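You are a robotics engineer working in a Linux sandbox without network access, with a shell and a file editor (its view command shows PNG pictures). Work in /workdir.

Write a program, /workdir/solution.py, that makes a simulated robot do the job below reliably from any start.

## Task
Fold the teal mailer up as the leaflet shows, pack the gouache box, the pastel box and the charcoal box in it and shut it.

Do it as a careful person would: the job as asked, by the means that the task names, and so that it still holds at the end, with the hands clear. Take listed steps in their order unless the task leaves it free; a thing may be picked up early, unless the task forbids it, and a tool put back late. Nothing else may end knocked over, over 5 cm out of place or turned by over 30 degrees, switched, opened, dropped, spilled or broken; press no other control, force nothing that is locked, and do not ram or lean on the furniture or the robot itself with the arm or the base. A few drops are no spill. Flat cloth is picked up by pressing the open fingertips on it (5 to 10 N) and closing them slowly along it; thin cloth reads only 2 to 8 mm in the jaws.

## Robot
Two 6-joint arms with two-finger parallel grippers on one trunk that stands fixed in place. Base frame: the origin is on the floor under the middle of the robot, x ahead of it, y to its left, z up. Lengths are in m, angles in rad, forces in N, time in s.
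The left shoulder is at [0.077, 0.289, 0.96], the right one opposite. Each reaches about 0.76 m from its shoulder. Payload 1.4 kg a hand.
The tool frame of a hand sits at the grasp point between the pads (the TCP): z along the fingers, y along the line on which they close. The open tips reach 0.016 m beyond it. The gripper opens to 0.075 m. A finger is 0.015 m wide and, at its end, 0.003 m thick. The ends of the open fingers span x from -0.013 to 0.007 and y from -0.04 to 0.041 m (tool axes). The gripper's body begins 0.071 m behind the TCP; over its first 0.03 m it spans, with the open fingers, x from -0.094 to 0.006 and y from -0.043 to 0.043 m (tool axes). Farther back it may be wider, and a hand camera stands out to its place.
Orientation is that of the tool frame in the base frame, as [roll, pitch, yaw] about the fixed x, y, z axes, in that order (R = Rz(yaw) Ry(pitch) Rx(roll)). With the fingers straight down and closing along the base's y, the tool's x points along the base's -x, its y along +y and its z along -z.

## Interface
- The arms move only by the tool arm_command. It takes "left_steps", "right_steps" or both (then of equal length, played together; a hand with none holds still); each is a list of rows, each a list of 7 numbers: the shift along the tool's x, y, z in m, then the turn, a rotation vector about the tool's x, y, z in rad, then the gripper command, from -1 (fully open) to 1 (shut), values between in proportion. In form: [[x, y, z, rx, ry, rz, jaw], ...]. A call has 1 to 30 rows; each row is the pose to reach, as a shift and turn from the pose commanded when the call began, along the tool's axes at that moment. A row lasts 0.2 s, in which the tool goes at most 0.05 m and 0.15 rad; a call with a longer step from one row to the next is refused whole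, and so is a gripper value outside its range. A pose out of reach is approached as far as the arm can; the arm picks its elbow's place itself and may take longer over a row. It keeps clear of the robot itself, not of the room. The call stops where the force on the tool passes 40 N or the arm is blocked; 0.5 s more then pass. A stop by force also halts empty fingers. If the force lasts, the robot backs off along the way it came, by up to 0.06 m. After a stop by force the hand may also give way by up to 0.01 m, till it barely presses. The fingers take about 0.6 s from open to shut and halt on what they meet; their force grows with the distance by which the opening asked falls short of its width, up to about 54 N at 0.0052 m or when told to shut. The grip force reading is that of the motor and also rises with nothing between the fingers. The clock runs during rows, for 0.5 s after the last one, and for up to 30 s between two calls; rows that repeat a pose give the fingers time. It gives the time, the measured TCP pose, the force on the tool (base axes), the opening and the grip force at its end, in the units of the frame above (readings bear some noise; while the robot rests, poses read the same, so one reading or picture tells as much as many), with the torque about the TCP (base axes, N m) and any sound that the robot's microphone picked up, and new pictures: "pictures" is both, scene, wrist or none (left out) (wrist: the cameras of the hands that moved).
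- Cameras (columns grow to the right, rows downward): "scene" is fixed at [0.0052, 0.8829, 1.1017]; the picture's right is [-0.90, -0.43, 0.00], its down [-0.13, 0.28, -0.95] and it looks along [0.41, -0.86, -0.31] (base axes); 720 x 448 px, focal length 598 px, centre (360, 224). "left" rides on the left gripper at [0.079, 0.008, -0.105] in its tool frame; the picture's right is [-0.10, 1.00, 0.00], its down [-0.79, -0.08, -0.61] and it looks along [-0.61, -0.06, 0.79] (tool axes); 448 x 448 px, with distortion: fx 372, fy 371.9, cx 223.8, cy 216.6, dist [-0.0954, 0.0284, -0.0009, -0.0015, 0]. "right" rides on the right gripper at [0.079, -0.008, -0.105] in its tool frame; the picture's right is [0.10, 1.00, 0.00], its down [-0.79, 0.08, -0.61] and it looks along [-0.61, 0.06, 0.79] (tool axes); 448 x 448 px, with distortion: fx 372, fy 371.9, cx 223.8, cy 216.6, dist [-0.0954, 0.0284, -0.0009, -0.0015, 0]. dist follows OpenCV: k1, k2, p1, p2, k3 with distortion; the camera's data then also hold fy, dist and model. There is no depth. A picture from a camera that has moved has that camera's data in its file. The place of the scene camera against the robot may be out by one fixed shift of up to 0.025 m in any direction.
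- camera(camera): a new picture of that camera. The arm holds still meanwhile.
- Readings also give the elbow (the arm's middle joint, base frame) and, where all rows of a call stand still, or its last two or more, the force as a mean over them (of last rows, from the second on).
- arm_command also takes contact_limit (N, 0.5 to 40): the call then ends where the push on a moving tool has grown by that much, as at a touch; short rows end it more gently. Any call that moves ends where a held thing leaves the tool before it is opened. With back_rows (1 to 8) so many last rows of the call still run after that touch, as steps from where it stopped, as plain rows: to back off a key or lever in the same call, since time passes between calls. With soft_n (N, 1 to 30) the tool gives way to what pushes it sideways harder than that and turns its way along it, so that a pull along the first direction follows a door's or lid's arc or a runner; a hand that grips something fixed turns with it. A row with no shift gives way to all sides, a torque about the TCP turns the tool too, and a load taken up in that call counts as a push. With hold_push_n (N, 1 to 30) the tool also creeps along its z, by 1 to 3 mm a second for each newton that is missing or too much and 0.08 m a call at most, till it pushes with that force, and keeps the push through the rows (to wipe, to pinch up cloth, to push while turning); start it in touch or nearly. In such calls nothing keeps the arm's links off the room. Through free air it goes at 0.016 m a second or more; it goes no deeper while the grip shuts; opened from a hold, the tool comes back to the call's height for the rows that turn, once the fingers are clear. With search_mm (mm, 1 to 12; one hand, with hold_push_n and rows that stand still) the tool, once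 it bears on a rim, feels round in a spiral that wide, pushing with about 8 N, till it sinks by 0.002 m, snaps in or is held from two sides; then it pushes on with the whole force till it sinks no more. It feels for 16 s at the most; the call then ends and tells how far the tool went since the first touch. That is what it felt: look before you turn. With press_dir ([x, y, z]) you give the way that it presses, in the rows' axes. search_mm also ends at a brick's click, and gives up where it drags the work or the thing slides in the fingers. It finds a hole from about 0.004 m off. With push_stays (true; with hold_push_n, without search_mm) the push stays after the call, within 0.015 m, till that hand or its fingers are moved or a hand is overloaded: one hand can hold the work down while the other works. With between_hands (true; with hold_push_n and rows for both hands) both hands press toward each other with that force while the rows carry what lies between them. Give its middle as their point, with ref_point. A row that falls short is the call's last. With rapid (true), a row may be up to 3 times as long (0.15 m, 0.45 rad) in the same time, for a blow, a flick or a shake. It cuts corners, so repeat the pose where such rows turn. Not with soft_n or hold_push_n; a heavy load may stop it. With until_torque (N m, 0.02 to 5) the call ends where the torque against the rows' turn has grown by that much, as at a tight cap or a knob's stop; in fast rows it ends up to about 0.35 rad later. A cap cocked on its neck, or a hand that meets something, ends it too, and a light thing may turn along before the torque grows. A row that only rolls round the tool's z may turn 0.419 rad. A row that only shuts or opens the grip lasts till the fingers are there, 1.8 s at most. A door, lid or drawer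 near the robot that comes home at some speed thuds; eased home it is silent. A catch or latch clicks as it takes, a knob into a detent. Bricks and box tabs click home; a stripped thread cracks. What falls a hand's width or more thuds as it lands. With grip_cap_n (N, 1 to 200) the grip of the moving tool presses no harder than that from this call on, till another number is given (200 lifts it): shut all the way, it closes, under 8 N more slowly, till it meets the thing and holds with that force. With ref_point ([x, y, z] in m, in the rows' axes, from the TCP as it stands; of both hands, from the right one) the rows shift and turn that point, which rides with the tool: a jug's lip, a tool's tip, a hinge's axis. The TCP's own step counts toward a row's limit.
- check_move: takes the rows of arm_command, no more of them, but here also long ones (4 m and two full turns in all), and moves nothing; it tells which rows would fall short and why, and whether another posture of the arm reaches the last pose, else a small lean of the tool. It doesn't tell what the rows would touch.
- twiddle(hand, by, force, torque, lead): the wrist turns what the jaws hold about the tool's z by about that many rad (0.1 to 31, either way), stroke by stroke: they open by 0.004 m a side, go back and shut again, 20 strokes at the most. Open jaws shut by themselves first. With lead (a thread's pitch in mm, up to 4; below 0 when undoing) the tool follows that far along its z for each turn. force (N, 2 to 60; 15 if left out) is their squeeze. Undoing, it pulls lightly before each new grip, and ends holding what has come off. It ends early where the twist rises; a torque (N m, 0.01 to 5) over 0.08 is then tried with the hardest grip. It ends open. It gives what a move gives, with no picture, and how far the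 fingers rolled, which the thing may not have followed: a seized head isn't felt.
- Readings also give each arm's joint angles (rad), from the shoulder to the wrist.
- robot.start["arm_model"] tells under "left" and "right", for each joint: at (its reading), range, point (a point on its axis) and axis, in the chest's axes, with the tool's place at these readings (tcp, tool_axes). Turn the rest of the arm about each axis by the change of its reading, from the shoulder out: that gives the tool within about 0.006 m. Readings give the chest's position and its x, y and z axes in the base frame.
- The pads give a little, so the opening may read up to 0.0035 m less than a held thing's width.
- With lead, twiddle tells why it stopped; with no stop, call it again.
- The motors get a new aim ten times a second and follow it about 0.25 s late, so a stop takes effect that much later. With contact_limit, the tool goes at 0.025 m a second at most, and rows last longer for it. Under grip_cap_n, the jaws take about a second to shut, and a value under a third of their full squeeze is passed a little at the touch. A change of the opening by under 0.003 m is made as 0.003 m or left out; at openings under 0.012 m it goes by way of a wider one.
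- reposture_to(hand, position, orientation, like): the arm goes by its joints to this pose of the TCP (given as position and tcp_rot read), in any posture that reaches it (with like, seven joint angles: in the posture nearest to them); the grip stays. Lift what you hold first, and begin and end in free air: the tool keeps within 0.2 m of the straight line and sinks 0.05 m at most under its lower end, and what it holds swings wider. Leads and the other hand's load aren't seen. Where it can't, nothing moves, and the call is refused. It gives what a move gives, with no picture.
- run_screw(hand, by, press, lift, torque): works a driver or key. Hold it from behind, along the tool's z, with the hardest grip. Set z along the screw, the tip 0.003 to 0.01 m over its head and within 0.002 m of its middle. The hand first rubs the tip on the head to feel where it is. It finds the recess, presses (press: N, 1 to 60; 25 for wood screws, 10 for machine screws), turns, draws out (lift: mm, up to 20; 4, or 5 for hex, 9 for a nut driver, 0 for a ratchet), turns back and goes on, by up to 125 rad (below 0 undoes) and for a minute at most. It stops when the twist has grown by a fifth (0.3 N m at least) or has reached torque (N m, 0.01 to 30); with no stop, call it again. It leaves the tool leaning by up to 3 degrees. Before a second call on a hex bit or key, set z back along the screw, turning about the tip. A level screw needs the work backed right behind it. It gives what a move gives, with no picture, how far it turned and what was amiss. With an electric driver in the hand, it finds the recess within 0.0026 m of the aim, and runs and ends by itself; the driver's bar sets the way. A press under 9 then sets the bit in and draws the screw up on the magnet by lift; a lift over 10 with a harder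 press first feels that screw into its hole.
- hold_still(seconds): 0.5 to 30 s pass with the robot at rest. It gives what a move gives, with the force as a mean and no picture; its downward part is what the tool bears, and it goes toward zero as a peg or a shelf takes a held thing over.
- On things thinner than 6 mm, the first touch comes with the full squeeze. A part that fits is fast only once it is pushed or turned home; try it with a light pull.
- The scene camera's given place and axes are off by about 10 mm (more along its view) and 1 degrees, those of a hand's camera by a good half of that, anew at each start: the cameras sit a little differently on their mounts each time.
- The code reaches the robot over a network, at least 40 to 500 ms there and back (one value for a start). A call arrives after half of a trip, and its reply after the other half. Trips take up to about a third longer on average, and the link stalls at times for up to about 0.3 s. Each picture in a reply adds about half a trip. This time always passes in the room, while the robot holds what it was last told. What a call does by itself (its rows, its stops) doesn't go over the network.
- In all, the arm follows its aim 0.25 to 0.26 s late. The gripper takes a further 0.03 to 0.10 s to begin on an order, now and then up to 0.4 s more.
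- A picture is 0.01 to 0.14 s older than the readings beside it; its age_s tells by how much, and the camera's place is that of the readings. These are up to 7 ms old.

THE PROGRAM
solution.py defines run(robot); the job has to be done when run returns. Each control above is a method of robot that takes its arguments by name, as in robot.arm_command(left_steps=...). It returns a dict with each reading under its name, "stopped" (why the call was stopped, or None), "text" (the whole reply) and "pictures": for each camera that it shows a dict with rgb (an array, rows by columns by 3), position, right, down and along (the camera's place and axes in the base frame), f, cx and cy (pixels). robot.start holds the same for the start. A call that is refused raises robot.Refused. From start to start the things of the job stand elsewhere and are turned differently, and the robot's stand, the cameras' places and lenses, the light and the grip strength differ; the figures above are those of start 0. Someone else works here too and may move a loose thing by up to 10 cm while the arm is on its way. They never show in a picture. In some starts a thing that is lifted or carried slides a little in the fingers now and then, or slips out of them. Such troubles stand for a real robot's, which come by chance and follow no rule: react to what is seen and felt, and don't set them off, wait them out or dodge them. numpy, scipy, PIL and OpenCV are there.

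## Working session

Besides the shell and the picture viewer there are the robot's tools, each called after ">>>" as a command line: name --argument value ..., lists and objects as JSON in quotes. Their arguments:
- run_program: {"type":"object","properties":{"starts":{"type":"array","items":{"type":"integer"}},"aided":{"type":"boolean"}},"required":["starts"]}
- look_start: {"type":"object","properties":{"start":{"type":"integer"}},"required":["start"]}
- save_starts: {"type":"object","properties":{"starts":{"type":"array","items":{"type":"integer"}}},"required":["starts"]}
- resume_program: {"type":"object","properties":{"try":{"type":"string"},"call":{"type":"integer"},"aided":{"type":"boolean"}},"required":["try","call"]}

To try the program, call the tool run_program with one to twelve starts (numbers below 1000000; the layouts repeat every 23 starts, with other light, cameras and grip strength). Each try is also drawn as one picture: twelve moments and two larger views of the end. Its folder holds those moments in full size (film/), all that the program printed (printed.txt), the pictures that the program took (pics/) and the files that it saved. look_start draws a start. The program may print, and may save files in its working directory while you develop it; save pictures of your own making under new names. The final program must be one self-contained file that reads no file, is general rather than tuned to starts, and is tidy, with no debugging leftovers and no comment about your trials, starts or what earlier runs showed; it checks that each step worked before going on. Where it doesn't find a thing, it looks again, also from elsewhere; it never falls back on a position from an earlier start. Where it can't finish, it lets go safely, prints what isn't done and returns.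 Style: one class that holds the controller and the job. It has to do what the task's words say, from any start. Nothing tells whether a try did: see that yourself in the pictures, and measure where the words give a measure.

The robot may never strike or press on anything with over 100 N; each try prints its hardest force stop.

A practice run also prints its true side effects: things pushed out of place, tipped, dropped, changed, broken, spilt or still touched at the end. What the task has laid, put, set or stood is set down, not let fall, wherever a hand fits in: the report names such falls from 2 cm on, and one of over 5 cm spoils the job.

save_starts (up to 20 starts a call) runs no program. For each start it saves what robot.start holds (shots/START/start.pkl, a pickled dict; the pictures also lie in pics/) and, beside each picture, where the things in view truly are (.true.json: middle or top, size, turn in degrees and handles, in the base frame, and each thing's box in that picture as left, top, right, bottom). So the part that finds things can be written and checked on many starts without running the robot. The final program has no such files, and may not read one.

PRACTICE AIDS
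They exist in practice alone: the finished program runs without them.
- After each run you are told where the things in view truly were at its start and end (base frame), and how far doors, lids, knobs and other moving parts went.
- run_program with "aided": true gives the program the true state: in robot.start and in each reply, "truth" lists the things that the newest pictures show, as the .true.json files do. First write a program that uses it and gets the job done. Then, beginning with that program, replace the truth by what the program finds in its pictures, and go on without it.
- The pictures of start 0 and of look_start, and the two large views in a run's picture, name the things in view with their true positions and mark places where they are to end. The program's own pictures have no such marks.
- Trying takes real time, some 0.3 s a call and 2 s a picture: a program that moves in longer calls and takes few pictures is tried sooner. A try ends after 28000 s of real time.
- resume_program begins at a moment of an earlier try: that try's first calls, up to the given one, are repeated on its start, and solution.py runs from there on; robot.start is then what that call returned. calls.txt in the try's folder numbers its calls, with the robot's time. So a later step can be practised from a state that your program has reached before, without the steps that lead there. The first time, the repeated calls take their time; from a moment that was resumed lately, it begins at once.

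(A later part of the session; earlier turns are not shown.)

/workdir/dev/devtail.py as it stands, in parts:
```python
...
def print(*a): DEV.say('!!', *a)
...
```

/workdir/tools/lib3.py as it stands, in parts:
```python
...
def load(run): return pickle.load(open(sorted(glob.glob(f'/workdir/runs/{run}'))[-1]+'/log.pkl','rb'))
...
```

```bash
cd /workdir && cat fin/70_fold.py fin/80_job.py dev/devtail.py dev/f2.py
```

```text
    # ------------------------------------------------------------ folding

    def at(self, side, *keys):
        """Keys for a side of the mailer, in the base frame."""
        return [moved(k, *self.mailer()) for k in for_side(side, keys)]

    def in_mailer(self, k):
        origin, axes = self.mailer()
        return moved(k, -origin @ axes, axes.T)

    def take_hold(self, side, name):
        """Holds the mailer with one hand, and puts it where the hand on the other side can work on it."""
        hand, (k, wall) = OTHER[side], HOLDS[name]
        if self.holds.get(hand) == name:
            return
        self.let_go(hand)
        if self.holds.get(side, "").startswith("front") and wall == "front":
            self.let_go(side)
        if side not in self.holds:
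            self.park(side)
        _, crease, axis, _, _ = PANELS[wall]
        leaning = swung(k, crease / MM, axis * (self.angle(wall) - 90 if wall != "base" else 0))
        wide = opened(leaning, 40 if name in ("front wall", "back ear") else 30)
        self.travel(hand, *self.at(side, shifted(wide, 0, -40 * (wall == "back"), 100 - wide.tip[2] / MM)))
        self.move(hand, *self.at(side, wide), hold=1, exact=True)
        self.move(hand, *self.at(side, leaning), hold=2, grip_cap_n=200)
        self.holds[hand] = name
        if not 0.3 < self.width(hand) / k.width < 2:
            raise RuntimeError(f"the {hand} hand has no hold on the {name}")
        if wall == "back":
            k = swung(k, crease / MM, axis * 4)
            self.move(hand, *self.at(side, k), speed=0.04)
        self.move(hand, *self.at(side, pressing(k, 15 if wall == "back" else 9)), speed=0.04)
        if wall != "base":
            self.expect({wall: 90}, 4)

    def let_go(self, hand):
        if self.holds.pop(hand, None):
            k = opened(self.where(hand), 34)
            self.move(hand, k, hold=1, grip_cap_n=200)
            self.move(hand, k._replace(tip=k.tip * (1, 1, 0) + (TABLE_Z + 0.105) * UP))
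            self.doubt(0.002, 1, 1)

    def get_ready(self, stage, side, hold):
        """Takes hold of the mailer and, if it lies badly for a stage, carries it to a better place."""
        self.take_hold(side, hold)
        for _ in range(3):
            if not self.has_room(stage):
                self.let_go(side)
                self.carry(OTHER[side], self.places[stage], 2 if hold == "front rim" else 12)

    def bend(self, side, path, dwell=4.0):
        """Goes along a path with the fingers of one hand, and gives the crease time to take its set."""
        self.travel(side, *self.at(side, path.come[0]))
        self.move(side, *self.at(side, *path.come[1:]), speed=0.08)
        self.trace(side, self.at(side, *path.sweep))
        self.wait(dwell)
        self.move(side, *self.at(side, *path.leave))
        self.doubt(0.003, 1.5, 1)

    def pinch_up(self, name):
        """Lifts the edge of the flat front wall or tuck off the table, so that a finger gets under it."""
        hand, span = ("right", 67) if name == "front" else ("left", 65)

        def go(*steps, **options):
            self.move(hand, *self.at("right", *(crease_pinch(name, *step) for step in steps)), **options)

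        self.park(OTHER[hand])
        self.travel(hand, *self.at("right", crease_pinch(name, 40, -2.8, 75, 3)))
        go((10, -2.8, 75, 3), hold=1, exact=True)
        go((3, -2.8, 75, 3, 8), speed=0.03, hold=1)
        go((3, -2.8, span + 1, 0, 8), hold=1)
        go((3, -1.5, span, 0, 24))
        go((3, -1.5, span, 0, 24, True), hold=1, grip_cap_n=18)
        width = self.width(hand) / MM
        if width > span - 8:
            go(*((3, roll, width, 0, 24, True) for roll in (10, 20, 32)), spin=0.4)
        roll = 32 if width > span - 8 else 0
        go((3, roll, 75, 1, 10), hold=1, grip_cap_n=200)
        go((15, roll, 75, 1), (50, 0, 75))
        self.doubt(0.003, 1.5)
        self.expect({name: 10}, 8)
        self.look(hand)

    def raise_walls(self):
        """One hand ploughs the front wall over and holds it down, while the other does the same with the back wall."""
        front, back = front_wall_path(), back_wall_path()
        self.park("right")
        self.travel("left", *self.at("right", base_hold(50)))
        self.move("left", *self.at("right", base_hold(12)))
        self.move("left", *self.at("right", base_hold(3, 20)), speed=0.03)
        self.travel("right", *self.at("right", front.come[0]))
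        self.move("right", *self.at("right", front.come[1]))
        self.move("right", *self.at("right", front.come[2]), speed=0.03, hold=1, exact=True)
        self.move("right", *self.at("right", front.come[3]), speed=0.04)
        self.trace("right", self.at("right", *front.sweep))
        self.move("left", *self.at("right", shifted(base_hold(20), 0, 25, 0), shifted(base_hold(50), 0, 65, 0)))
        self.doubt(0.004, 2)
        self.expect({"front": 120}, 45)
        self.look("left")
        if self.angle("front") > 100:
            self.travel("left", *self.at("right", back.come[0]))
            self.move("left", *self.at("right", back.come[1]))
            self.move("left", *self.at("right", back.come[2]), speed=0.03, hold=1, exact=True)
            self.move("left", *self.at("right", back.come[3]), speed=0.04)
            self.move("left", *self.at("right", *back.come[4:]), speed=0.055)
            self.trace("left", self.at("right", *back.sweep[:5]))
            self.move("right", self.aim["right"]._replace(R=self.mailer()[1] @ hand_axes(0, 0, 73)))
            self.trace("left", self.at("right", *back.sweep[5:]))
            self.wait(5)
            self.move("left", *self.at("right", *back.leave), speed=0.1)
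            self.expect({"back": 65}, 30)
            self.expect({"lid": 0, "tuck": self.angle("tuck")}, 8)
        self.move("right", *self.at("right", *front.leave), speed=0.1)
        self.doubt(0.004, 2)
        self.expect({"front": min(self.angle("front"), 86)}, 10)
        self.look("right")

    def fold_ears(self, side):
        self.get_ready(f"{side} ears", side, "front wall")
        paths = {f"{side} back ear": back_ear_path(self.angle("back")), f"{side} front ear": front_ear_path()}
        for name, path in paths.items():
            if self.angle(name) < EAR_IN:
                self.bend(side, path)
                self.expect({name: 75}, 25)
                self.expect({"back": self.angle("back")}, 8)
        self.look(side)

    def lean_lid(self):
        self.bend("right", lid_lean_path(), 3)
        self.expect({"lid": -18}, 10)
        self.look("right")

    def fold_side(self, side):
        """The holding hand tips the mailer, so that the other gets under the flap and rolls it into a double wall."""
        holder, path = OTHER[side], side_path()
        before = self.where(holder).tip
        held, = for_side(side, [self.in_mailer(self.aim[holder])])
        self.travel(side, *self.at(side, path.come[0]))
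        self.move(side, *self.at(side, path.come[1]), speed=0.06)
        self.move(holder, *self.at(side, shifted(swung(held, (-98, 0, 0), (0, -4, 0)), 0, 0, 1)), speed=0.06)
        self.move(side, *self.at(side, *path.come[2:]), speed=0.06)
        self.move(holder, *self.at(side, pressing(swung(held, held.tip / MM, (0, 3, 0)), 18)), speed=0.05)
        self.x[PLACE[:2]] += (self.where(holder).tip - before)[:2]
        self.trace(side, self.at(side, *path.sweep))
        self.move(side, *self.at(side, *path.leave[:2]), speed=0.04, exact=True)
        self.move(side, *self.at(side, path.leave[2], astride_side(13, 10, grip=True)), speed=0.02, hold=3, grip_cap_n=200)
        self.move(side, *self.at(side, astride_side(13, 30)), hold=1)
        self.move(side, *self.at(side, astride_side(100, 30)))
        self.move(holder, *self.at(side, held), speed=0.05)
        self.doubt(0.004, 2, 1)
        self.expect({f"{side} {name}": 90 for name in ("front ear", "back ear")}, 3)
        self.expect({f"{side} {name}": 80 for name in ("outer", "top", "inner")}, 20)
        self.look(side)

    def lock_side(self, side, wipe):
        """Wipes the inner wall down between the fingers, and presses on the top till its tabs are home."""
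        if wipe:
            self.travel(side, *self.at(side, astride_side(100, 34)))
            self.move(side, *self.at(side, astride_side(26, 34)), exact=True)
            self.move(side, *self.at(side, astride_side(26, 10, grip=True)), hold=4, grip_cap_n=6)
            self.move(side, *self.at(side, *(pressing(astride_side(z, 10, grip=True), newtons)
                                             for z, newtons in ((20, 4), (14, 8), (10, 14)))), speed=0.02, hold=1)
            self.move(side, *self.at(side, astride_side(12, 30)), hold=1, grip_cap_n=200)
            self.move(side, *self.at(side, astride_side(100, 30)))
        self.travel(side, *self.at(side, on_side(100)))
        self.move(side, *self.at(side, on_side(76)), exact=True)
        self.move(side, *self.at(side, on_side(70, 4), on_side(70, 18)), speed=0.03, hold=3)
        self.move(side, *self.at(side, on_side(100)))
        self.doubt(0.003, 1.5, 1)

    def fold_wing(self, side):
        self.get_ready(f"{side} wing", side, "front rim")
        self.bend(side, wing_path(self.angle("lid")))
        self.expect({"lid": self.angle("lid")}, 8)
        self.expect({f"{side} wing": 75}, 30)
        self.look(side)

    def fold_tuck(self):
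        self.get_ready("tuck", "right", "front rim")
        path = tuck_path(self.angle("lid"), self.angle("tuck"))
        come, sweep, leave = (self.at("right", *part) for part in path)
        self.travel("right", come[0])
        self.move("right", come[1], exact=True)
        self.move("right", *come[2:4], speed=0.04)
        self.move("right", come[4], hold=2, grip_cap_n=200)
        self.move("right", *sweep, speed=0.06, spin=0.4)
        self.wait(4)
        self.move("right", *leave[:4], speed=0.06)
        self.wait(2)
        self.move("right", leave[4], speed=0.06)
        self.move("right", leave[5], hold=1)
        self.move("right", leave[6])
        self.doubt(0.003, 1.5, 1)
        self.expect({"lid": -3}, 12)
        self.expect({"tuck": 55}, 22)
        self.look("right")

    def shut(self):
        if not self.has_room("shutting"):
            self.get_ready("shutting", "right", "front rim")
        if self.holds:
            self.let_go("left")
            self.park("left")
            self.look("right")
        come, sweep, leave = (self.at("right", *part) for part in shutting_path(self.angle("lid"), self.angle("tuck")))
        self.travel("right", come[0])
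        self.move("right", come[1], speed=0.05)
        self.trace("right", sweep, speed=0.05)
        self.move("right", *leave[:5], speed=0.05)
        self.wait(6)
        self.move("right", leave[5])
        self.doubt(0.006, 3)
        self.expect({"lid": 75}, 20)
        self.expect({"tuck": 85}, 15)
        self.look("right")

    # ------------------------------------------------------------ the job

    def withdraw(self):
        """Lets go of whatever is held, and takes both hands clear."""
        for hand in HANDS:
            try:
                self.let_go(hand)
                k = self.where(hand)
                if k.tip[2] < TABLE_Z + 0.1:
                    self.move(hand, k._replace(grip=False, width=min(k.width + 0.01, OPENING)), hold=1, grip_cap_n=200)
                    self.move(hand, shifted(self.aim[hand], *(30 * UP - 40 * k.R[:, 2])), speed=0.06)
            except RuntimeError:
                continue
        for hand in HANDS:
            try:
                self.park(hand)
            except RuntimeError:
                continue

    def until(self, what, done, step, tries=4):
        """Repeats a step till its result is seen."""
        if what in self.finished:
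            return
        for _ in range(tries):
            if done():
                break
            try:
                step()
            except RuntimeError as trouble:
                print(f"{what}: {trouble}")
                self.withdraw()
                self.doubt(0.01, 4, 5)
                self.look("right")
        if not done():
            raise RuntimeError(f"{what}: it does not come right")
        self.finished.append(what)

    def clear_table(self):
        if "clearing" in self.finished:
            return
        busy = cKDTree(self.busy_points()[:, :2])
        try:
            self.until("clearing", lambda: not self.in_the_way(busy), lambda: self.clear_box(self.in_the_way(busy)[0], busy), 10)
        except RuntimeError:
            self.finished.append("clearing")
        self.parked = [self.block_of(name) for name in self.boxes if self.leeway(name, self.boxes[name][None], busy)[0] > 0.004]

    def work_on_walls(self):
        if not self.has_room("walls") and self.angle("front") > 60:
            self.get_ready("walls", "right", "front wall")
            self.let_go("left")
            return
        pushes = [] if self.has_room("walls") else self.plan_pushes(self.places["walls"])
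        if pushes:
            self.push(*pushes[0])
        elif self.angle("front") < EDGE_UP:
            self.pinch_up("front")
        elif self.angle("tuck") + 4 * self.angle("back") < EDGE_UP:
            self.pinch_up("tuck")
        else:
            self.raise_walls()

    def side_is_over(self, side):
        return self.angle(f"{side} outer") > 60 and self.angle(f"{side} top") + self.angle(f"{side} inner") > 120

    def work_on_side(self, side):
        clicks = self.clicks
        if side == "left":
            self.get_ready("left side", "left", "side wall")
        elif self.holds.get("left") != "back ear":
            self.get_ready("right side", "left", "front wall")
            self.take_hold("right", "back ear")
            self.let_go("right")
        self.let_go(side)
        if self.angle("lid") > -10 and side == "right":
            return self.lean_lid()
        if not self.side_is_over(side):
            self.fold_side(side)
        if self.side_is_over(side):
            self.lock_side(side, self.locks[side] + self.clicks - clicks < 2)
            self.locks[side] += self.clicks - clicks
            if self.locks[side] >= 2:
                self.expect({f"{side} {name}": 90 for name in ("outer", "top", "inner")}, 3)
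            self.look(side)

    def work_on_packing(self, name):
        if not self.has_room("packing"):
            self.get_ready("packing", "left", "side wall")
        if self.holds:
            for hand in HANDS:
                self.let_go(hand)
            self.park("left")
            self.look("right")
        self.parked = []
        self.pack(name)

    def do(self):
        self.clear_table()
        self.until("front and back walls", lambda: self.angle("front") > 70 and self.angle("back") > 55, self.work_on_walls, 24)
        for side in HANDS[::-1]:
            self.until(f"{side} ears", lambda: min(self.angle(f"{side} {end} ear") for end in ("front", "back")) > EAR_IN,
                       lambda: self.fold_ears(side))
        for side in HANDS[::-1]:
            self.until(f"{side} side wall", lambda: self.locks[side] >= 2, lambda: self.work_on_side(side), 6)
        for name in BOXES:
            self.until(f"{name} box", lambda: name in self.packed, lambda: self.work_on_packing(name), 8)
        for side in HANDS:
            self.until(f"{side} wing", lambda: self.angle(f"{side} wing") > 84, lambda: self.fold_wing(side))
        self.until("tuck", lambda: self.angle("tuck") > 50 and self.angle("lid") > -12, self.fold_tuck)
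        self.until("lid", lambda: self.angle("lid") > 80, self.shut)
        self.withdraw()


# ======================================================== development only
import pickle, traceback, sys, glob, time
np.set_printoptions(precision=3, suppress=True, linewidth=200)
TRUE_NAME = {n: (n + ' wall' if n.split()[-1] in ('front', 'back', 'outer', 'inner') else n.replace('top', 'wall top')) for n in CREASES}
TRUE_NAME.update({'tuck': 'tuck flap', 'left wing': 'left lid wing', 'right wing': 'right lid wing'})
SHORT = {n: ''.join(w[0] for w in n.split()) if ' ' in n else n[0].upper() for n in CREASES}
def plain(v):
    if isinstance(v, (Key, Block)): return ('@' + type(v).__name__, *v)
    if isinstance(v, dict): return {k: plain(x) for k, x in v.items()}
    if isinstance(v, list): return [plain(x) for x in v]
    return v
def fancy(v):
    if isinstance(v, tuple) and v and isinstance(v[0], str) and v[0][0] == '@': return globals()[v[0][1:]](*v[1:])
    if isinstance(v, dict): return {k: fancy(x) for k, x in v.items()}
    if isinstance(v, list): return [fancy(x) for x in v]
    return v
def print(*a): DEV.say('!!', *a)
class Dev(MailerJob):
    TRUST = False
    def __init__(self, robot):
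        global DEV
        DEV = self
        self.calls, self.truth, self.fresh, self.log, self.looks, self.marks, self.t0, self.gauge, self.shown, self.seenat = 0, {}, [], [], [], {}, time.time(), None, {}, {}
        self.out = open('log.txt', 'w')
        super().__init__(robot); self.note(robot.start)
    def say(self, *a): self.out.write(' '.join(map(str, a)) + '\n'); self.out.flush()
    def note(self, r):
        self.fresh = [t['name'].replace('teal mailer ', '') for t in r.get('truth', [])]
        self.truth.update(zip(self.fresh, r.get('truth', []))); self.seenat.update({n: self.calls for n in self.fresh})
        if r.get('heard'): self.say('   heard', r['heard'], self.calls)
        if r.get('stopped'): self.say('   stop', self.calls, r['stopped'][:60])
    def call(self, control, **kw):
        r = super().call(control, **kw); self.calls += 1; self.note(r); return r
    def snap(self, hand):
        v = super().snap(hand); pic = dict(self.reply['pictures'][hand]); pic['rgb'] = cv2.imencode('.png', np.asarray(pic['rgb']))[1]
        self.log.append(dict(call=self.calls, hand=hand, picture=pic, p=v.p, R=v.R, opening=v.opening, other=v.other_arm)); v.n = len(self.log) - 1
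        return v
    def true_place(self, name='teal mailer'):
        t = self.truth[name]; p = np.array([*t['centre'][:2], t['yaw'] * DEG])
        if self.gauge is None: return p
        a, b = self.gauge; q = b + Rz(b[2] - a[2]) @ (p - a)
        return np.r_[q[:2], wrap(q[2] + 1.) - 1.]
    def true_angles(self):
        return {n: self.truth[TRUE_NAME[n]]['now'] for n in CREASES if TRUE_NAME[n] in self.truth}
    def get_bearings(self):
        super().get_bearings()
        if self.truth:
            self.gauge = (self.true_place(), self.x[PLACE].copy())
            self.say('boxes', {n: ((p - self.true_place(n + ' box'))[:2] / MM).round() for n, p in self.boxes.items() if n + ' box' in self.truth})
    def look(self, hand, least=2):
        n0, x0, P0, c0 = len(self.log), self.x.copy(), self.P.copy(), self.calls
        super().look(hand, least); f = lambda v: ','.join(f'{x:.0f}' for x in v)
        s = f'   look {len(self.looks)} {hand[0]}{len(self.log) - n0} @{f(self.x[PLACE] / (MM, MM, DEG))}'
        entry = dict(views=list(range(n0, len(self.log))), x0=x0, P0=P0, x=self.x.copy(), P=self.P.astype(np.float32), step=getattr(self, 'step', ''))
        if self.truth:
            self.call('camera', camera='scene'); p, A = self.true_place(), self.true_angles(); t = self.truth['teal mailer']
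            entry.update(place=p, angles=A, stale=[n for n in A if self.seenat[TRUE_NAME[n]] <= c0], tilt=t['tilt'])
            d = self.x[PLACE] - p; s += f' err {f((d[0] / MM, d[1] / MM, wrap(d[2]) / DEG))}' + (f' tilt{t["tilt"]}' if t['tilt'] else '')
            for n, a in A.items():
                if abs(a - self.shown.get(n, 0)) > 2.5 or abs(a - self.angle(n)) > 4:
                    s += f' {SHORT[n]}={a:.0f}' + ('?' if n in entry['stale'] else '') + (f'({self.angle(n):.0f})' if abs(a - self.angle(n)) > 2 else ''); self.shown[n] = a
            if self.TRUST:
                self.x[ARM['left']], self.x[ARM['right']] = x0[ARM['left']], x0[ARM['right']]; self.P = P0
                self.assume(PLACE, p, (.001, .001, .005)); self.assume(np.arange(POSE.start + 2, POSE.start + 5), 0, 1e-4)
                self.expect({n: a for n, a in A.items() if n not in entry['stale']}, 1)
                self.expect({n: x0[ANGLE[n]] / DEG for n in entry['stale']}, 3)
        else:
            for n in CREASES:
                if abs(self.angle(n) - self.shown.get(n, 0)) > 3: s += f' {SHORT[n]}={self.angle(n):.0f}'; self.shown[n] = self.angle(n)
        self.looks.append(entry); self.say(s)
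    def sight_box(self, name, view, reach):
        ok = super().sight_box(name, view, reach); e = ''
        if ok and name + ' box' in self.fresh: d = self.boxes[name] - self.true_place(name + ' box'); e = f'err {d[0] / MM:.0f},{d[1] / MM:.0f},{wrap(2 * d[2]) / 2 / DEG:.0f}'
        self.say(f'   {name} #{view.n} s{self.last_score:.2f}', e); return ok
    def see_box(self, *a, **kw):
        r = super().see_box(*a, **kw); self.last_score = r[0]; return r
    def until(self, what, done, step, tries=4):
        def marked():
            self.mark(); step()
        return super().until(what, done, marked, tries)
    def mark(self):
        d = {k: v for k, v in self.__dict__.items() if k not in ('robot', 'log', 'looks', 'marks', 'out', 't0', 'reply', 'last_view')}
        d['reply'] = {k: v for k, v in self.reply.items() if k != 'pictures'}
        d['last_view'] = {h: SimpleNamespace(**{k: x for k, x in vars(v).items() if k not in ('rgb', 'light', 'tint', 'teal', 'hidden')}) for h, v in self.last_view.items()}
        self.marks[self.calls] = pickle.dumps(plain(d)); self.say(f'#{self.calls}')
    def restore(self, run, call):
        L = pickle.load(open(glob.glob(f'/workdir/runs/{run}')[0] + '/log.pkl', 'rb')); self.__dict__.update(fancy(pickle.loads(L['marks'][call])))
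    def tips(self, tag, *hands):
        o, Q = self.mailer(); f = lambda v: ','.join(f'{x:.0f}' for x in v); s = f'      {tag} #{self.calls}'
        for h in hands:
            k = self.where(h); s += f' {h[0]}:{f((k.tip - o) @ Q / MM)} lag {f((self.aim[h].tip - k.tip) @ Q / MM)} w{k.width / MM:.1f}'
        if self.truth:
            self.call('camera', camera='scene'); d = self.true_place() - self.x[PLACE]; s += f' | {f(d @ Q / (MM, MM, DEG))} t{self.truth["teal mailer"]["tilt"]}'
            for n, a in self.true_angles().items():
                if abs(a - self.shown.get(n, 0)) > 2: s += f' {SHORT[n]}={a:.0f}'; self.shown[n] = a
        self.say(s)
    def save(self):
        pickle.dump(dict(views=self.log, looks=self.looks, marks=self.marks, x=self.x, P=self.P, truth=self.truth), open('log.pkl', 'wb'))
def traced(name):
    inner = getattr(Dev, name)
    def outer(self, *a, **kw):
        self.step = name + ' ' + ' '.join(str(x) for x in a if isinstance(x, (str, bool, int))); self.say(' ', self.step); return inner(self, *a, **kw)
    setattr(Dev, name, outer)
for _n in 'push carry pinch_up raise_walls take_hold fold_ears lean_lid fold_side lock_side fold_wing fold_tuck shut move_box draw_near survey'.split(): traced(_n)
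def run(robot):
    c = Dev(robot)
    try: exp(c)
    except Exception: c.say(traceback.format_exc()[-900:])
    if c.truth: c.say('END', ' '.join(f'{SHORT[n]}={a:.0f}' for n, a in c.true_angles().items()))
    c.say('calls', c.calls, 'robot time', c.reply['time'], 'real', round(time.time() - c.t0), 'done:', c.finished[-1:]); c.save()
def exp(c):
    c.TRUST = True; c.get_bearings(); c.do()
```

```bash
cd /workdir && ./mk2 dev/f2.py && python3 - <<'E'
import json
d=json.load(open('shots/1/pics/000_scene.true.json')) if __import__('os').path.exists('shots/1/pics/000_scene.true.json') else None
print(type(d))
for t in (d if isinstance(d,list) else d.get('things',d)):
    print(t.get('name'), t.get('now'))
E
```

```text
<class 'dict'>
teal mailer None
gouache box None
teal mailer inside None
pastel box None
charcoal box None
teal mailer front wall 0.0
teal mailer right inner wall 0.0
teal mailer right front ear -0.0
teal mailer right wall top 0.0
teal mailer left front ear -0.0
teal mailer right outer wall -0.0
teal mailer left outer wall -0.0
teal mailer right back ear 0.0
teal mailer left wall top 0.0
teal mailer back wall -0.0
leaflet None
```

```bash
cd /workdir && cat shots/1/pics/*.true.json | grep -o '"name": "[^"]*"' | sort | uniq -c
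```

```text
      3 "name": "charcoal box"
      3 "name": "gouache box"
      3 "name": "leaflet"
      3 "name": "pastel box"
      3 "name": "teal mailer back wall"
      3 "name": "teal mailer front wall"
      3 "name": "teal mailer inside"
      3 "name": "teal mailer left front ear"
      3 "name": "teal mailer left outer wall"
      3 "name": "teal mailer left wall top"
      3 "name": "teal mailer right back ear"
      3 "name": "teal mailer right front ear"
      3 "name": "teal mailer right inner wall"
      3 "name": "teal mailer right outer wall"
      3 "name": "teal mailer right wall top"
      3 "name": "teal mailer"
```

>>> run_program --starts '[1]' --aided true

```text
start 1: the program ran to its end; ended at 886 s after 484 calls; force stops 0; side effects: none; picture: runs/057_start1/film.png
truly, at the start (base frame, m): teal mailer middle [0.419, 0.068, 0.741], turned -85.0 degrees; gouache box middle [0.509, -0.245, 0.748], turned -118.0 degrees; teal mailer inside top [0.423, 0.069, 0.743], turned -85.0 degrees; pastel box middle [0.284, -0.202, 0.748], turned 100.0 degrees; charcoal box middle [0.386, -0.265, 0.748], turned -82.0 degrees; teal mailer front wall middle [0.328, 0.06, 0.741], turned to 0.0 degrees (shut 90.0, open 0.0); teal mailer right inner wall middle [0.439, -0.136, 0.741], turned to 0.0 degrees (shut 90.0, open 0.0); teal mailer right front ear middle [0.34, -0.061, 0.741], turned to -0.0 degrees (shut 90.0, open 0.0); teal mailer right wall top middle [0.435, -0.1, 0.741], turned to 0.0 degrees (shut 90.0, open 0.0); teal mailer left front ear middle [0.317, 0.18, 0.741], turned to -0.0 degrees (shut 90.0, open 0.0); teal mailer right outer wall middle [0.432, -0.063, 0.741], turned to -0.0 degrees (shut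 90.0, open 0.0); teal mailer left outer wall middle [0.407, 0.2, 0.741], turned to -0.0 degrees (shut 90.0, open 0.0); teal mailer right back ear middle [0.522, -0.044, 0.741], turned to 0.0 degrees (shut 90.0, open 0.0); teal mailer left wall top middle [0.404, 0.236, 0.741], turned to 0.0 degrees (shut 90.0, open 0.0); teal mailer back wall middle [0.512, 0.077, 0.741], turned to -0.0 degrees (shut 90.0, open 0.0); leaflet middle [0.694, -0.328, 0.873], turned -90.0 degrees
truly, at the end (base frame, m): teal mailer middle [0.473, 0.071, 0.741], turned -104.0 degrees; teal mailer inside top [0.477, 0.07, 0.743], turned -104.0 degrees; pastel box middle [0.439, -0.385, 0.748], turned -133.0 degrees; charcoal box middle [0.529, -0.402, 0.748], turned 78.0 degrees; teal mailer tuck flap middle [0.55, 0.052, 0.952], turned to 12.8 degrees (shut 90.0, open 0.0); teal mailer lid middle [0.546, 0.053, 0.865], turned to 0.0 degrees (shut 90.0, open 0.0); teal mailer right lid wing middle [0.519, -0.056, 0.865], turned to 0.1 degrees (shut 90.0, open 0.0); teal mailer front wall middle [0.415, 0.085, 0.775], turned to 88.0 degrees (shut 90.0, open 0.0); teal mailer right front ear middle [0.417, -0.015, 0.775], turned to 85.5 degrees (shut 90.0, open 0.0); teal mailer right back ear middle [0.485, -0.033, 0.777], turned to 82.5 degrees (shut 90.0, open 0.0); teal mailer back wall middle [0.534, 0.056, 0.775], turned to 82.7 degrees (shut 90.0, open 0.0); teal mailer left lid wing middle [0.572, 0.162, 0.865], turned to 0.1 degrees (shut 90.0, open 0.0); teal mailer left front ear middle [0.463, 0.171, 0.775], turned to 89.5 degrees (shut 90.0, open 0.0); teal mailer left back ear middle [0.532, 0.157, 0.777], turned to 84.0 degrees (shut 90.0, open 0.0); teal mailer right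 outer wall middle [0.441, -0.057, 0.742], turned to 0.1 degrees (shut 90.0, open 0.0); teal mailer right wall top middle [0.432, -0.093, 0.742], turned to -0.0 degrees (shut 90.0, open 0.0)
truly, parts that move: teal mailer front wall turns from 90 (shut) to 0 (open) degrees: 0 at the start, 0 to 146.6 on the way, 88 at the end; teal mailer right inner wall turns from 90 (shut) to 0 (open) degrees: 0 at the start, -0.1 to 0.1 on the way, -0.1 at the end; teal mailer right front ear turns from 90 (shut) to 0 (open) degrees: -0 at the start, -24 to 147.9 on the way, 85.5 at the end; teal mailer right wall top turns from 90 (shut) to 0 (open) degrees: 0 at the start, -0.1 to 0 on the way, -0 at the end; teal mailer left front ear turns from 90 (shut) to 0 (open) degrees: -0 at the start, -24 to 154.3 on the way, 89.5 at the end; teal mailer right outer wall turns from 90 (shut) to 0 (open) degrees: -0 at the start, -0 to 0.7 on the way, 0.1 at the end; teal mailer left outer wall turns from 90 (shut) to 0 (open) degrees: -0 at the start, -0 to 0.3 on the way, 0.2 at the end; teal mailer right back ear turns from 90 (shut) to 0 (open) degrees: 0 at the start, -16.9 to 142.9 on the way, 82.5 at the end
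```

```bash
cd /workdir && cat runs/057_start1/log.txt
```

```text
  survey 
boxes {'charcoal': array([-2.,  2.]), 'gouache': array([-2.,  1.]), 'pastel': array([-3.,  1.])}
#72
   pastel #32 s0.83 err -3,2,-1
  move_box pastel 50
   pastel #33 s0.73 err -2,1,-1
   pastel #34 s0.75 err -4,0,-1
#90
   charcoal #35 s0.79 err -3,-0,-1
  move_box charcoal 50
   charcoal #36 s0.34 
   charcoal #37 s0.67 err -3,-2,-1
#113
   gouache #38 s0.84 err -2,1,-0
  move_box gouache 50
   gouache #39 s0.74 err -2,1,1
   gouache #40 s0.75 err -2,-0,-1
#130
  push left 0
   look 0 l1 @371,21,-63 err -1,-1,-0
#139
  push left -70
   look 1 l1 @356,35,-45 err -2,-1,-1
#147
  push left -70
   look 2 l1 @396,69,-24 err -0,-1,-1
#155
  push left 0
   look 3 l1 @401,-10,-12 err -1,-1,-0
#163
  push left 0
   look 4 l1 @389,-7,-6 err -1,-1,-1
#171
  pinch_up front
   look 5 r2 @389,-8,-6 err -1,1,-0 F=11
#187
  pinch_up tuck
   look 6 l2 @389,-6,-6 err -1,-1,-1 T=12
#203
  raise_walls 
   look 7 l2 @389,-1,-6 err -1,-0,-0 F=143(122) lfe=-15(-0) rfe=-15(0)
   look 8 r2 @388,-2,-2 err -1,1,0 F=88 B=77 lfe=-11(-15) lbe=-4(0) rfe=-11?(-15) rbe=-4(0)
#252
  fold_ears right
  take_hold right front wall
  carry left 12
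   look 9 r2 @462,76,-105 err -1,0,-0 F=90
   look 10 r2 @464,76,-104 err 0,0,0 B=61 rfe=86 rbe=83
#295
  fold_ears left
  take_hold left front wall
   look 11 l2 @466,74,-105 err -0,-1,-0 lfe=90(75) lbe=84(75)
#331
  take_hold left front wall
  take_hold right back ear
   stop 337 stopped in row 3 (left hand): the arm was blocked; the comma
!! right side wall: the left hand was stopped: stopped in row 3 (left hand): the arm was blocked; the commanded pose is now the measured one
   look 12 r2 @465,75,-105 err -2,-0,-0 B=83
#352
  take_hold left front wall
  take_hold right back ear
   stop 363 stopped in row 3 (left hand): the arm was blocked; the comma
!! right side wall: the left hand was stopped: stopped in row 3 (left hand): the arm was blocked; the commanded pose is now the measured one
   look 13 r2 @465,74,-104 err -2,1,-0
#378
  take_hold left front wall
  take_hold right back ear
   stop 389 stopped in row 3 (left hand): the arm was blocked; the comma
!! right side wall: the left hand was stopped: stopped in row 3 (left hand): the arm was blocked; the commanded pose is now the measured one
   look 14 r2 @464,72,-104 err -2,1,0
#404
  take_hold left front wall
  take_hold right back ear
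   stop 415 stopped in row 3 (left hand): the arm was blocked; the comma
!! right side wall: the left hand was stopped: stopped in row 3 (left hand): the arm was blocked; the commanded pose is now the measured one
   look 15 r2 @465,69,-104 err -1,-1,-0
#432
  take_hold left front wall
  take_hold right back ear
   stop 442 stopped in row 3 (left hand): the arm was blocked; the comma
!! right side wall: the left hand was stopped: stopped in row 3 (left hand): the arm was blocked; the commanded pose is now the measured one
   look 16 r2 @464,69,-104 err -2,1,0
#457
  take_hold left front wall
  take_hold right back ear
   stop 468 stopped in row 3 (left hand): the arm was blocked; the comma
!! right side wall: the left hand was stopped: stopped in row 3 (left hand): the arm was blocked; the commanded pose is now the measured one
   look 17 r2 @464,68,-105 err -2,1,-0
Traceback (most recent call last):
  File "solution.py", line 2278, in run
    try: exp(c)
         ~~~^^^
  File "solution.py", line 2283, in exp
    c.TRUST = True; c.get_bearings(); c.do()
                                      ~~~~^^
  File "solution.py", line 2162, in do
    self.until(f"{side} side wall", lambda: self.locks[side] >= 2, lambda: self.work_on_side(side), 6)
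    ~~~~~~~~~~^^^^^^^^^^^^^^^^^^^^^^^^^^^^^^^^^^^^^^^^^^^^^^^^^^^^^^^^^^^^^^^^^^^^^^^^^^^^^^^^^^^^^^^^
  File "solution.py", line 2251, in until
    return super().until(what, done, marked, tries)
           ~~~~~~~~~~~~~^^^^^^^^^^^^^^^^^^^^^^^^^^^
  File "solution.py", line 2093, in until
    raise RuntimeError(f"{what}: it does not come right")
RuntimeError: right side wall: it does not come right

END F=88 B=83 L=0 T=13 lo=0 lt=-0 li=-0 lfe=90 lbe=84 lw=0 ro=0 rt=-0 ri=-0 rfe=86 rbe=82 rw=0
calls 484 robot time 884.7 real 577 done: ['left ears']
```

```bash
cd /workdir && sed -n 332,342p runs/057_start1/calls.txt | cut -c1-260; ls runs/057_start1 runs/057_start1/film; grep -n "def grab_ear\|def pinch_ear\|def hold_ear\|^def " dev/ops.py
```

```text
332 626.8 s arm_command
333 628.4 s arm_command
334 629.3 s arm_command
335 630.7 s arm_command
336 632.6 s arm_command
337 634.5 s arm_command
338 635.8 s arm_command
339 637.2 s arm_command
340 638.3 s arm_command
341 640.3 s arm_command
342 641.4 s arm_command
runs/057_start1:
calls.txt
film
film.png
log.pkl
log.txt
pics
printed.txt
solution.py

runs/057_start1/film:
00_0s.png
01_54s.png
02_90s.png
03_180s.png
04_256s.png
05_348s.png
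06_453s.png
07_624s.png
08_659s.png
09_747s.png
10_838s.png
11_886s.png
1:def W(c, k, s=1): return moved(mirrored(k, s), *c.belief.mailer())
2:def T(c, keys, s): return [(W(c, k, s), np.eye(3)) for k in keys]
3:def hands(s): return ('right', 'left') if s > 0 else ('left', 'right')
5:def grab(c, s):
10:def let_go(c, h, up=70):
13:def carry(c, h, held, x, y, yaw):
20:def ears(c, s):
32:def pinch_ear(c):
39:def lean_lid(c):
44:def side(c, s, held):
53:def wall_key(z, w, u=94.5): return key(0, (u, -5, z), axes2(90, 22, 0), w, None if w > 10 else 1)
55:def squeeze(c, s):
61:def back_wall(c):
77:def hold_front(c, s):
81:def fold_wing(c, s):
88:def fold_tuck(c):
99:def shut(c):
```

View /workdir/runs/057_start1/film.png

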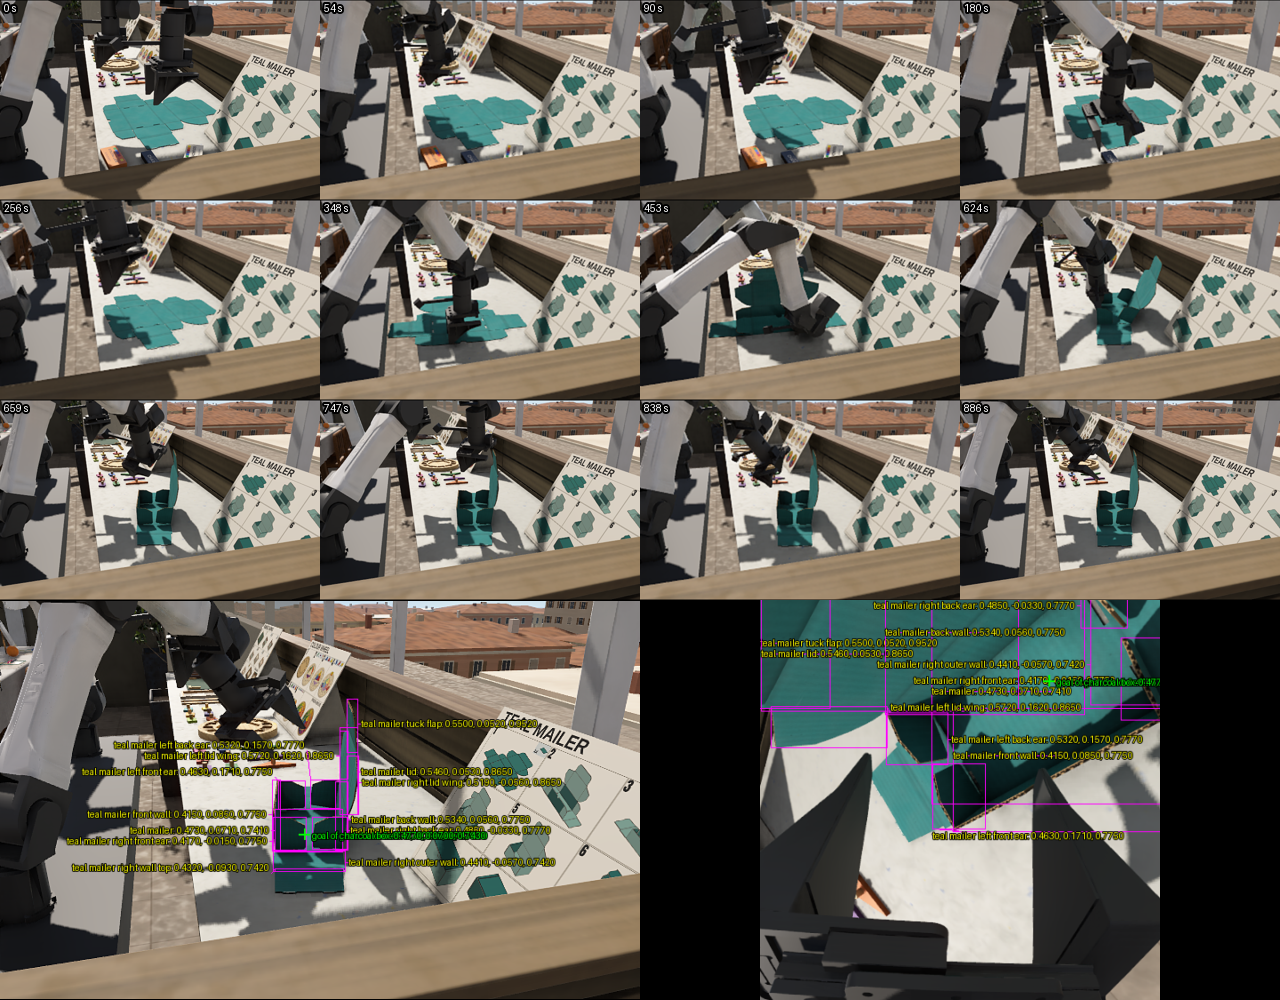

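```bash
cd /workdir && sed -n 1,60p dev/ops.py; cat dev/keys.py | head -60; cat tools/lib3.py
```

```text
def W(c, k, s=1): return moved(mirrored(k, s), *c.belief.mailer())
def T(c, keys, s): return [(W(c, k, s), np.eye(3)) for k in keys]
def hands(s): return ('right', 'left') if s > 0 else ('left', 'right')

def grab(c, s):
    h = hands(s)[1]
    c.swing(h, W(c, hold_key(110, 40), s)); c.move(h, W(c, hold_key(40, 40), s), hold=1, exact=1)
    c.move(h, W(c, hold_key(40, 3), s), hold=1, grip_cap_n=200); c.tips('grab', h)

def let_go(c, h, up=70):
    k = c.where(h); c.move(h, k._replace(width=.04, jaw=-.07), hold=1); c.shift(h, UP * up * MM)

def carry(c, h, held, x, y, yaw):
    p0 = c.belief.x[POSE][[0, 1, 5]]; p1 = np.array([x, y, yaw * DEG])
    at = lambda p, z: moved(off(held, 0, 0, z), np.array([*p[:2], TABLE_Z]), Rz(p[2]))
    c.move(h, at(p0, 12), speed=.06)
    c.move(h, *[at(p0 + (p1 - p0) * t, 12) for t in np.linspace(0, 1, 9)[1:]], speed=.08, spin=.4)
    c.move(h, at(p1, 0)._replace(force=-10 * UP), speed=.03, pictures='scene'); c.say(c.pose()); c.sync(); c.tips('down', h)

def ears(c, s):
    h = hands(s)[0]; n = h + ' '
    be, fe = back_ear_keys(c.angle('back wall')), front_ear_keys()
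    c.swing(h, W(c, off(be[0], 45, 5, 25), s)); c.move(h, W(c, off(be[0], 0, 0, 0), s), speed=.08); c.tips('behind', h)
    c.trace(h, T(c, be[1:], s), tag='be'); c.call('hold_still', seconds=4)
    c.move(h, *[W(c, k, s) for k in (off(be[6], 0, -5, 0), off(be[5], 0, -10, 5), off(be[4], 10, -15, 15), off(be[3], 50, -35, 60))], pictures='scene'); c.tips('off', h)
    c.S[n + 'back ear'] = 88
    c.swing(h, W(c, off(fe[0], 20, 0, 60), s)); c.move(h, W(c, off(fe[0], 0, 0, 0), s), speed=.08)
    c.trace(h, T(c, fe[1:], s), tag='fe'); c.call('hold_still', seconds=4)
    c.move(h, *[W(c, off(fe[i], 0, 0, 0), s) for i in (6, 5, 4)], W(c, off(fe[3], 10, 5, 0), s), W(c, off(fe[3], 40, 0, 70), s), pictures='scene'); c.tips('off', h)
    c.S[n + 'front ear'] = 88

def pinch_ear(c):
    c.sync()
    b = c.S['back'] = c.angle('back wall'); E = lambda z, w, a, push=0: W(c, swung(ear_key(z, w), (0, 59, 1.5), (a - 90, 0, 0))._replace(force=-push * UP))
    c.swing('left', W(c, off(swung(ear_key(35, 40), (0, 59, 1.5), (b - 90, 0, 0)), 0, -40, 55))); c.move('left', E(35, 40, b), hold=1, exact=1)
    c.move('left', E(35, 3, b), hold=1, grip_cap_n=200); c.tips('ear', 'left')
    c.move('left', E(35, 3, 93), speed=.04); c.move('left', E(35, 3, 94, 15), pictures='scene'); c.tips('upright', 'left'); c.S['back'] = 90

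def lean_lid(c):
    K = lambda a, d=0, f=0: W(c, key(0, arc('lid', (30, 225, 3 + d), back=92, lid=a), (90, 55, 0), 0, .97, frame('lid', {'back': 92, 'lid': a})[0][:, 2] * -f))
    c.swing('right', K(0, 30)); c.move('right', K(0), K(-15, 0, 2), K(-33, 0, 3), speed=.06, pictures='scene'); c.tips('lid', 'right')
    c.call('hold_still', seconds=3); c.move('right', K(-20), K(0, 30), pictures='scene'); c.tips('lid', 'right'); c.S['lid'] = -10

def side(c, s, held):
    h, g = hands(s); K = lambda *a, **kw: W(c, flap_key(*a, **kw), s)
    c.swing(h, K(262, 45)); c.move(h, K(262, 7), speed=.06)
    c.move(g, W(c, off(swung(held, (-98, 0, 0), (0, -4, 0)), 0, 0, 1), s), speed=.06, pictures='scene'); c.tips('lift', g, h)
    c.move(h, K(226, 7), K(213, 16), speed=.06)
    c.move(g, W(c, swung(held, held.tip / MM, (0, 3, 0))._replace(force=-18 * UP), s), speed=.05, pictures='scene'); c.tips('down', g, h); c.sync()
    c.trace(h, [(W(c, k, s), Q if s > 0 else FLIP @ Q @ FLIP) for k, Q in side_keys()], tag='s')
    squeeze(c, s)

def wall_key(z, w, u=94.5): return key(0, (u, -5, z), axes2(90, 22, 0), w, None if w > 10 else 1)

def squeeze(c, s):
    h = hands(s)[0]
    c.move(h, W(c, wall_key(28, 26, 88), s), W(c, wall_key(13, 28, 87), s), speed=.04, exact=1); c.tips('ready', h)
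    c.move(h, W(c, wall_key(13, 18, 92), s), W(c, wall_key(13, 10), s), speed=.02, hold=3, pictures='scene'); c.tips('squeeze', h)
    c.S.update({f'{h} {n}': 90 for n in ('outer', 'top', 'inner')})

def moment(a, length=190): return .008 * length / 190 * np.clip(a, -16, 16)
def axes2(h, lean, roll): return Rz(h * DEG) @ Rx(roll * DEG) @ Ry(-lean * DEG) @ DOWN
FLIP = np.diag([-1., 1, 1])

def mirrored(k, s):
    return k if s > 0 else k._replace(tip=FLIP @ k.tip, R=FLIP @ k.R @ np.diag([1., -1, 1]), force=FLIP @ k.force)

def frame(name, angles): return panel_frames({k: v * DEG for k, v in angles.items()})[name]

def touch(name, flat, angles, R, w=0, finger=0, force=0):
    Q, t = frame(name, angles)
    k = key(finger, (Q @ (np.array([*flat, 0]) * MM) + t) / MM, R, w, None if w else .97, Q[:, 2] * force)
    B = (k.tip + (BALLS + BALL_TRAVEL * k.width - TIP) @ R.T - t) @ Q
    n, o = BORDERS[name]; beside = np.maximum((B[:, :2] @ n.T - o).max(-1), 0)
    high = np.where(beside < BALL_RADII, B[:, 2] + np.sqrt(np.maximum(BALL_RADII ** 2 - beside ** 2, 0)), -1)
    return k._replace(tip=k.tip - Q[:, 2] * high[:55].max())

def off(k, *d): return k._replace(tip=k.tip + np.array(d) * MM, force=np.zeros(3))
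def hold_key(z, w, push=0): return key(0, (-55, -58, z), (0, 30, 0), w, None if w > 3 else 1, push)
def ear_key(z, w, push=0, v=25, u=-95): return key(0, (u, v, z), (90, 44, 0), w, None if w > 3 else 1, push)
def swung(k, at, rv): Q = turn(np.array(rv) * DEG); at = np.array(at) * MM; return k._replace(tip=at + Q @ (k.tip - at), R=Q @ k.R)

def back_ear_keys(b):
    return [touch('right back ear', (132, 92), {'back': b + db, 'right back ear': e}, axes2(90, lean, roll), force=moment(e, 62) / .04 * (e > 0))
            for e, db, lean, roll in ((-15, -3, 30, 50), (15, 3, 30, 50), (40, 8, 32, 48), (65, 8, 35, 45), (88, 3, 38, 40), (108, -3, 42, 33), (128, -8, 45, 24), (148, -12, 45, 14))]

def front_ear_keys():
    return [touch('right front ear', (130, -94), {'front': 90, 'right front ear': e}, axes2(90, 18, 20), force=moment(e, 62) / .038 * (e > 0)) for e in (-35, 5, 35, 60, 85, 105, 130, 155)]

def flap_key(u, z, w=0, lean=8, roll=55, f=1, push=0): return key(f, (u, -5, z), axes2(90, lean, roll), w, None if w else .97, push)

def side_keys():
    steps = []
    for phi, top, inner, w, lean, roll in ((20, 5, 5, 0, 8, 55), (35, 8, 8, 25, 8, 52), (50, 8, 8, 45, 10, 50), (70, 8, 8, 55, 14, 50), (88, 12, 10, 60, 18, 48), (90, 40, 12, 62, 20, 46),
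                                           (90, 65, 12, 64, 22, 42), (90, 88, 12, 66, 22, 33), (90, 97, 25, 62, 22, 20), (90, 97, 43, 50, 22, 10), (90, 97, 60, 36, 22, 3)):
        A = {'right outer': phi, 'right top': top, 'right inner': inner}; Q = frame('right inner', A)[0]
        steps.append((key(1, arc('right inner', (214, -5, -1.5), **A), axes2(90, lean, roll), w, None if w else .97, Q[:, 2] * moment(top, 111) / .045), Q))
    return steps

def panel_key(name, angles, flat, slant, w, finger=0, force=(0, 0, 0), bulk=1):
    """Hand in a panel's plane, pointing inward along -u and by `slant` toward -v."""
    Q, t = frame(name, angles); z = np.array([-math.cos(slant * DEG), -math.sin(slant * DEG), 0]); y = np.array([0, 0, bulk])
    return key(finger * bulk, (Q @ (np.array(flat) * MM) + t) / MM, Q @ np.c_[np.cross(y, z), y, z], w, None if w > 3 else 1, Q @ force)

def tuck_keys(b, l, t0, slant=15, turns=(40, 65, 90, 115)):
    K = lambda t, u, w, dl=0: panel_key('tuck', {'back': b, 'lid': l + dl, 'tuck': t}, (u, 272, 1.5), slant, w)
    return [K(t0, 130, 60), K(t0, 62, 60), K(t0, 62, 3)] + [K(t, 62, 3) for t in turns]

def wing_keys(b, l, slant=20, bulk=1):
    K = lambda u, z, w, dl, f=(0, 0, 0): panel_key('lid', {'back': b, 'lid': l + dl}, (u, 180, z), slant, w, 1, f, bulk)
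    return [K(175, -22, 20, 0), K(128, -22, 20, 0), K(128, 8, 25, 10, (0, 0, 1.5)), K(120, 28, 40, 12, (-1, 0, 1.5)), K(104, 40, 60, 8, (-2, 0, 1)), K(84, 42, 62, 0, (-2, 0, 0)), K(66, 37, 46, 0, (-1.5, 0, 0)), K(52, 26, 29, 0), K(50, 11, 10, 0)]

def corner_key(b, l, t, ra=34, rb=32, gap=0):
    A = arc('lid', (0, 241 - ra, -.5), back=b, lid=l); B = arc('tuck', (0, 241 + rb, -.5 - gap), back=b, lid=l, tuck=t); d = A - B
    return key(0, (A + B) / 2, (180, 0, -math.degrees(math.atan2(d[2], d[1]))), np.linalg.norm(d) - 1)

def tuck_pinch(l, t, w, back=0, z=1.5, slant=45, u=25): return panel_key('tuck', {'back': 90, 'lid': l, 'tuck': t}, (u + back * math.cos(slant * DEG), 275 + back * math.sin(slant * DEG), z), slant, w)
def wing_key(l, w, lean=25, roll=50, force=1): return touch('right wing', (126, 198), {'back': 90, 'lid': l, 'right wing': w}, axes2(90, lean, roll), force=force * moment(w, 105) / .039 * (w > 0))
WING = ((-22, 0, 22, 52), (15, 7, 25, 50), (45, 8, 30, 48), (75, 4, 35, 45), (100, -2, 40, 40), (122, -6, 44, 32), (142, -9, 46, 24), (160, -11, 46, 18))
def wing_steps(l, more=0):
import os; os.environ['OMP_NUM_THREADS']='1'; os.environ['OPENBLAS_NUM_THREADS']='1'
import glob, sys, pickle, json, time
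for f in sorted(glob.glob('/workdir/fin/[0-8]*.py')): pass
exec(compile(''.join(open(f).read() for f in sorted(glob.glob('/workdir/fin/[0-8]*.py'))),'fin','exec'))
np.set_printoptions(precision=3, suppress=True, linewidth=190)
def load(run): return pickle.load(open(sorted(glob.glob(f'/workdir/runs/{run}'))[-1]+'/log.pkl','rb'))
def job(x=None,P=None):
    s=pickle.load(open('/workdir/shots/0/start.pkl','rb')); c=MailerJob(SimpleNamespace(start=s))
    if x is not None: c.x,c.P=x.copy(),P.astype(float)
    return c
def view(c,d):
    v=make_view(d['hand'],d['picture'],d['p'],d['R'],d['opening'],d['other']); c.mask_arms(v); return v
def sheet(ims,cols,scale=1.,labels=None,out='/workdir/view/a.png'):
    ims=[cv2.resize(np.asarray(i).clip(0,255).astype(np.uint8),None,fx=scale,fy=scale,interpolation=cv2.INTER_AREA if scale<1 else cv2.INTER_CUBIC) for i in ims]
    for i,l in zip(ims,labels or ()): cv2.putText(i,str(l),(3,14),0,.5,(255,0,0),2)
    ims+=[ims[0]*0]*(-len(ims)%cols)
    cv2.imwrite(out,np.vstack([np.hstack(ims[i:i+cols]) for i in range(0,len(ims),cols)])[...,::-1])
def gauge(L,c):
    """maps true points into the estimate's frame"""
    t=L['views'][0]['truth']['teal mailer']; o,A=c.mailer(); B=Rz(t['yaw']*DEG); o0=np.array([*t['centre'][:2],.74])
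    return lambda p:o+A@B.T@(np.array(p)-o0), c.x[PLACE][2]-t['yaw']*DEG
def roomjob(n):
    d=pickle.load(open(f'/workdir/view/room{n}.pkl','rb')); c=job(d['x'],d['P']); c.room={k:Block(*b) for k,b in d['room']}; c.table=Block(*d['table']); c.found={k:np.array(v) for k,v in d['boxes'].items()}
    for h in HANDS: c.reply[h+'_position'],c.reply[h+'_tcp_rot']=[.25,.3*SIDE[h],1.],[math.pi,0,math.pi]; c.settle(h)
    return c
LAY=(0,1,5,9,10,11,15,16,17,18,19,21)
```

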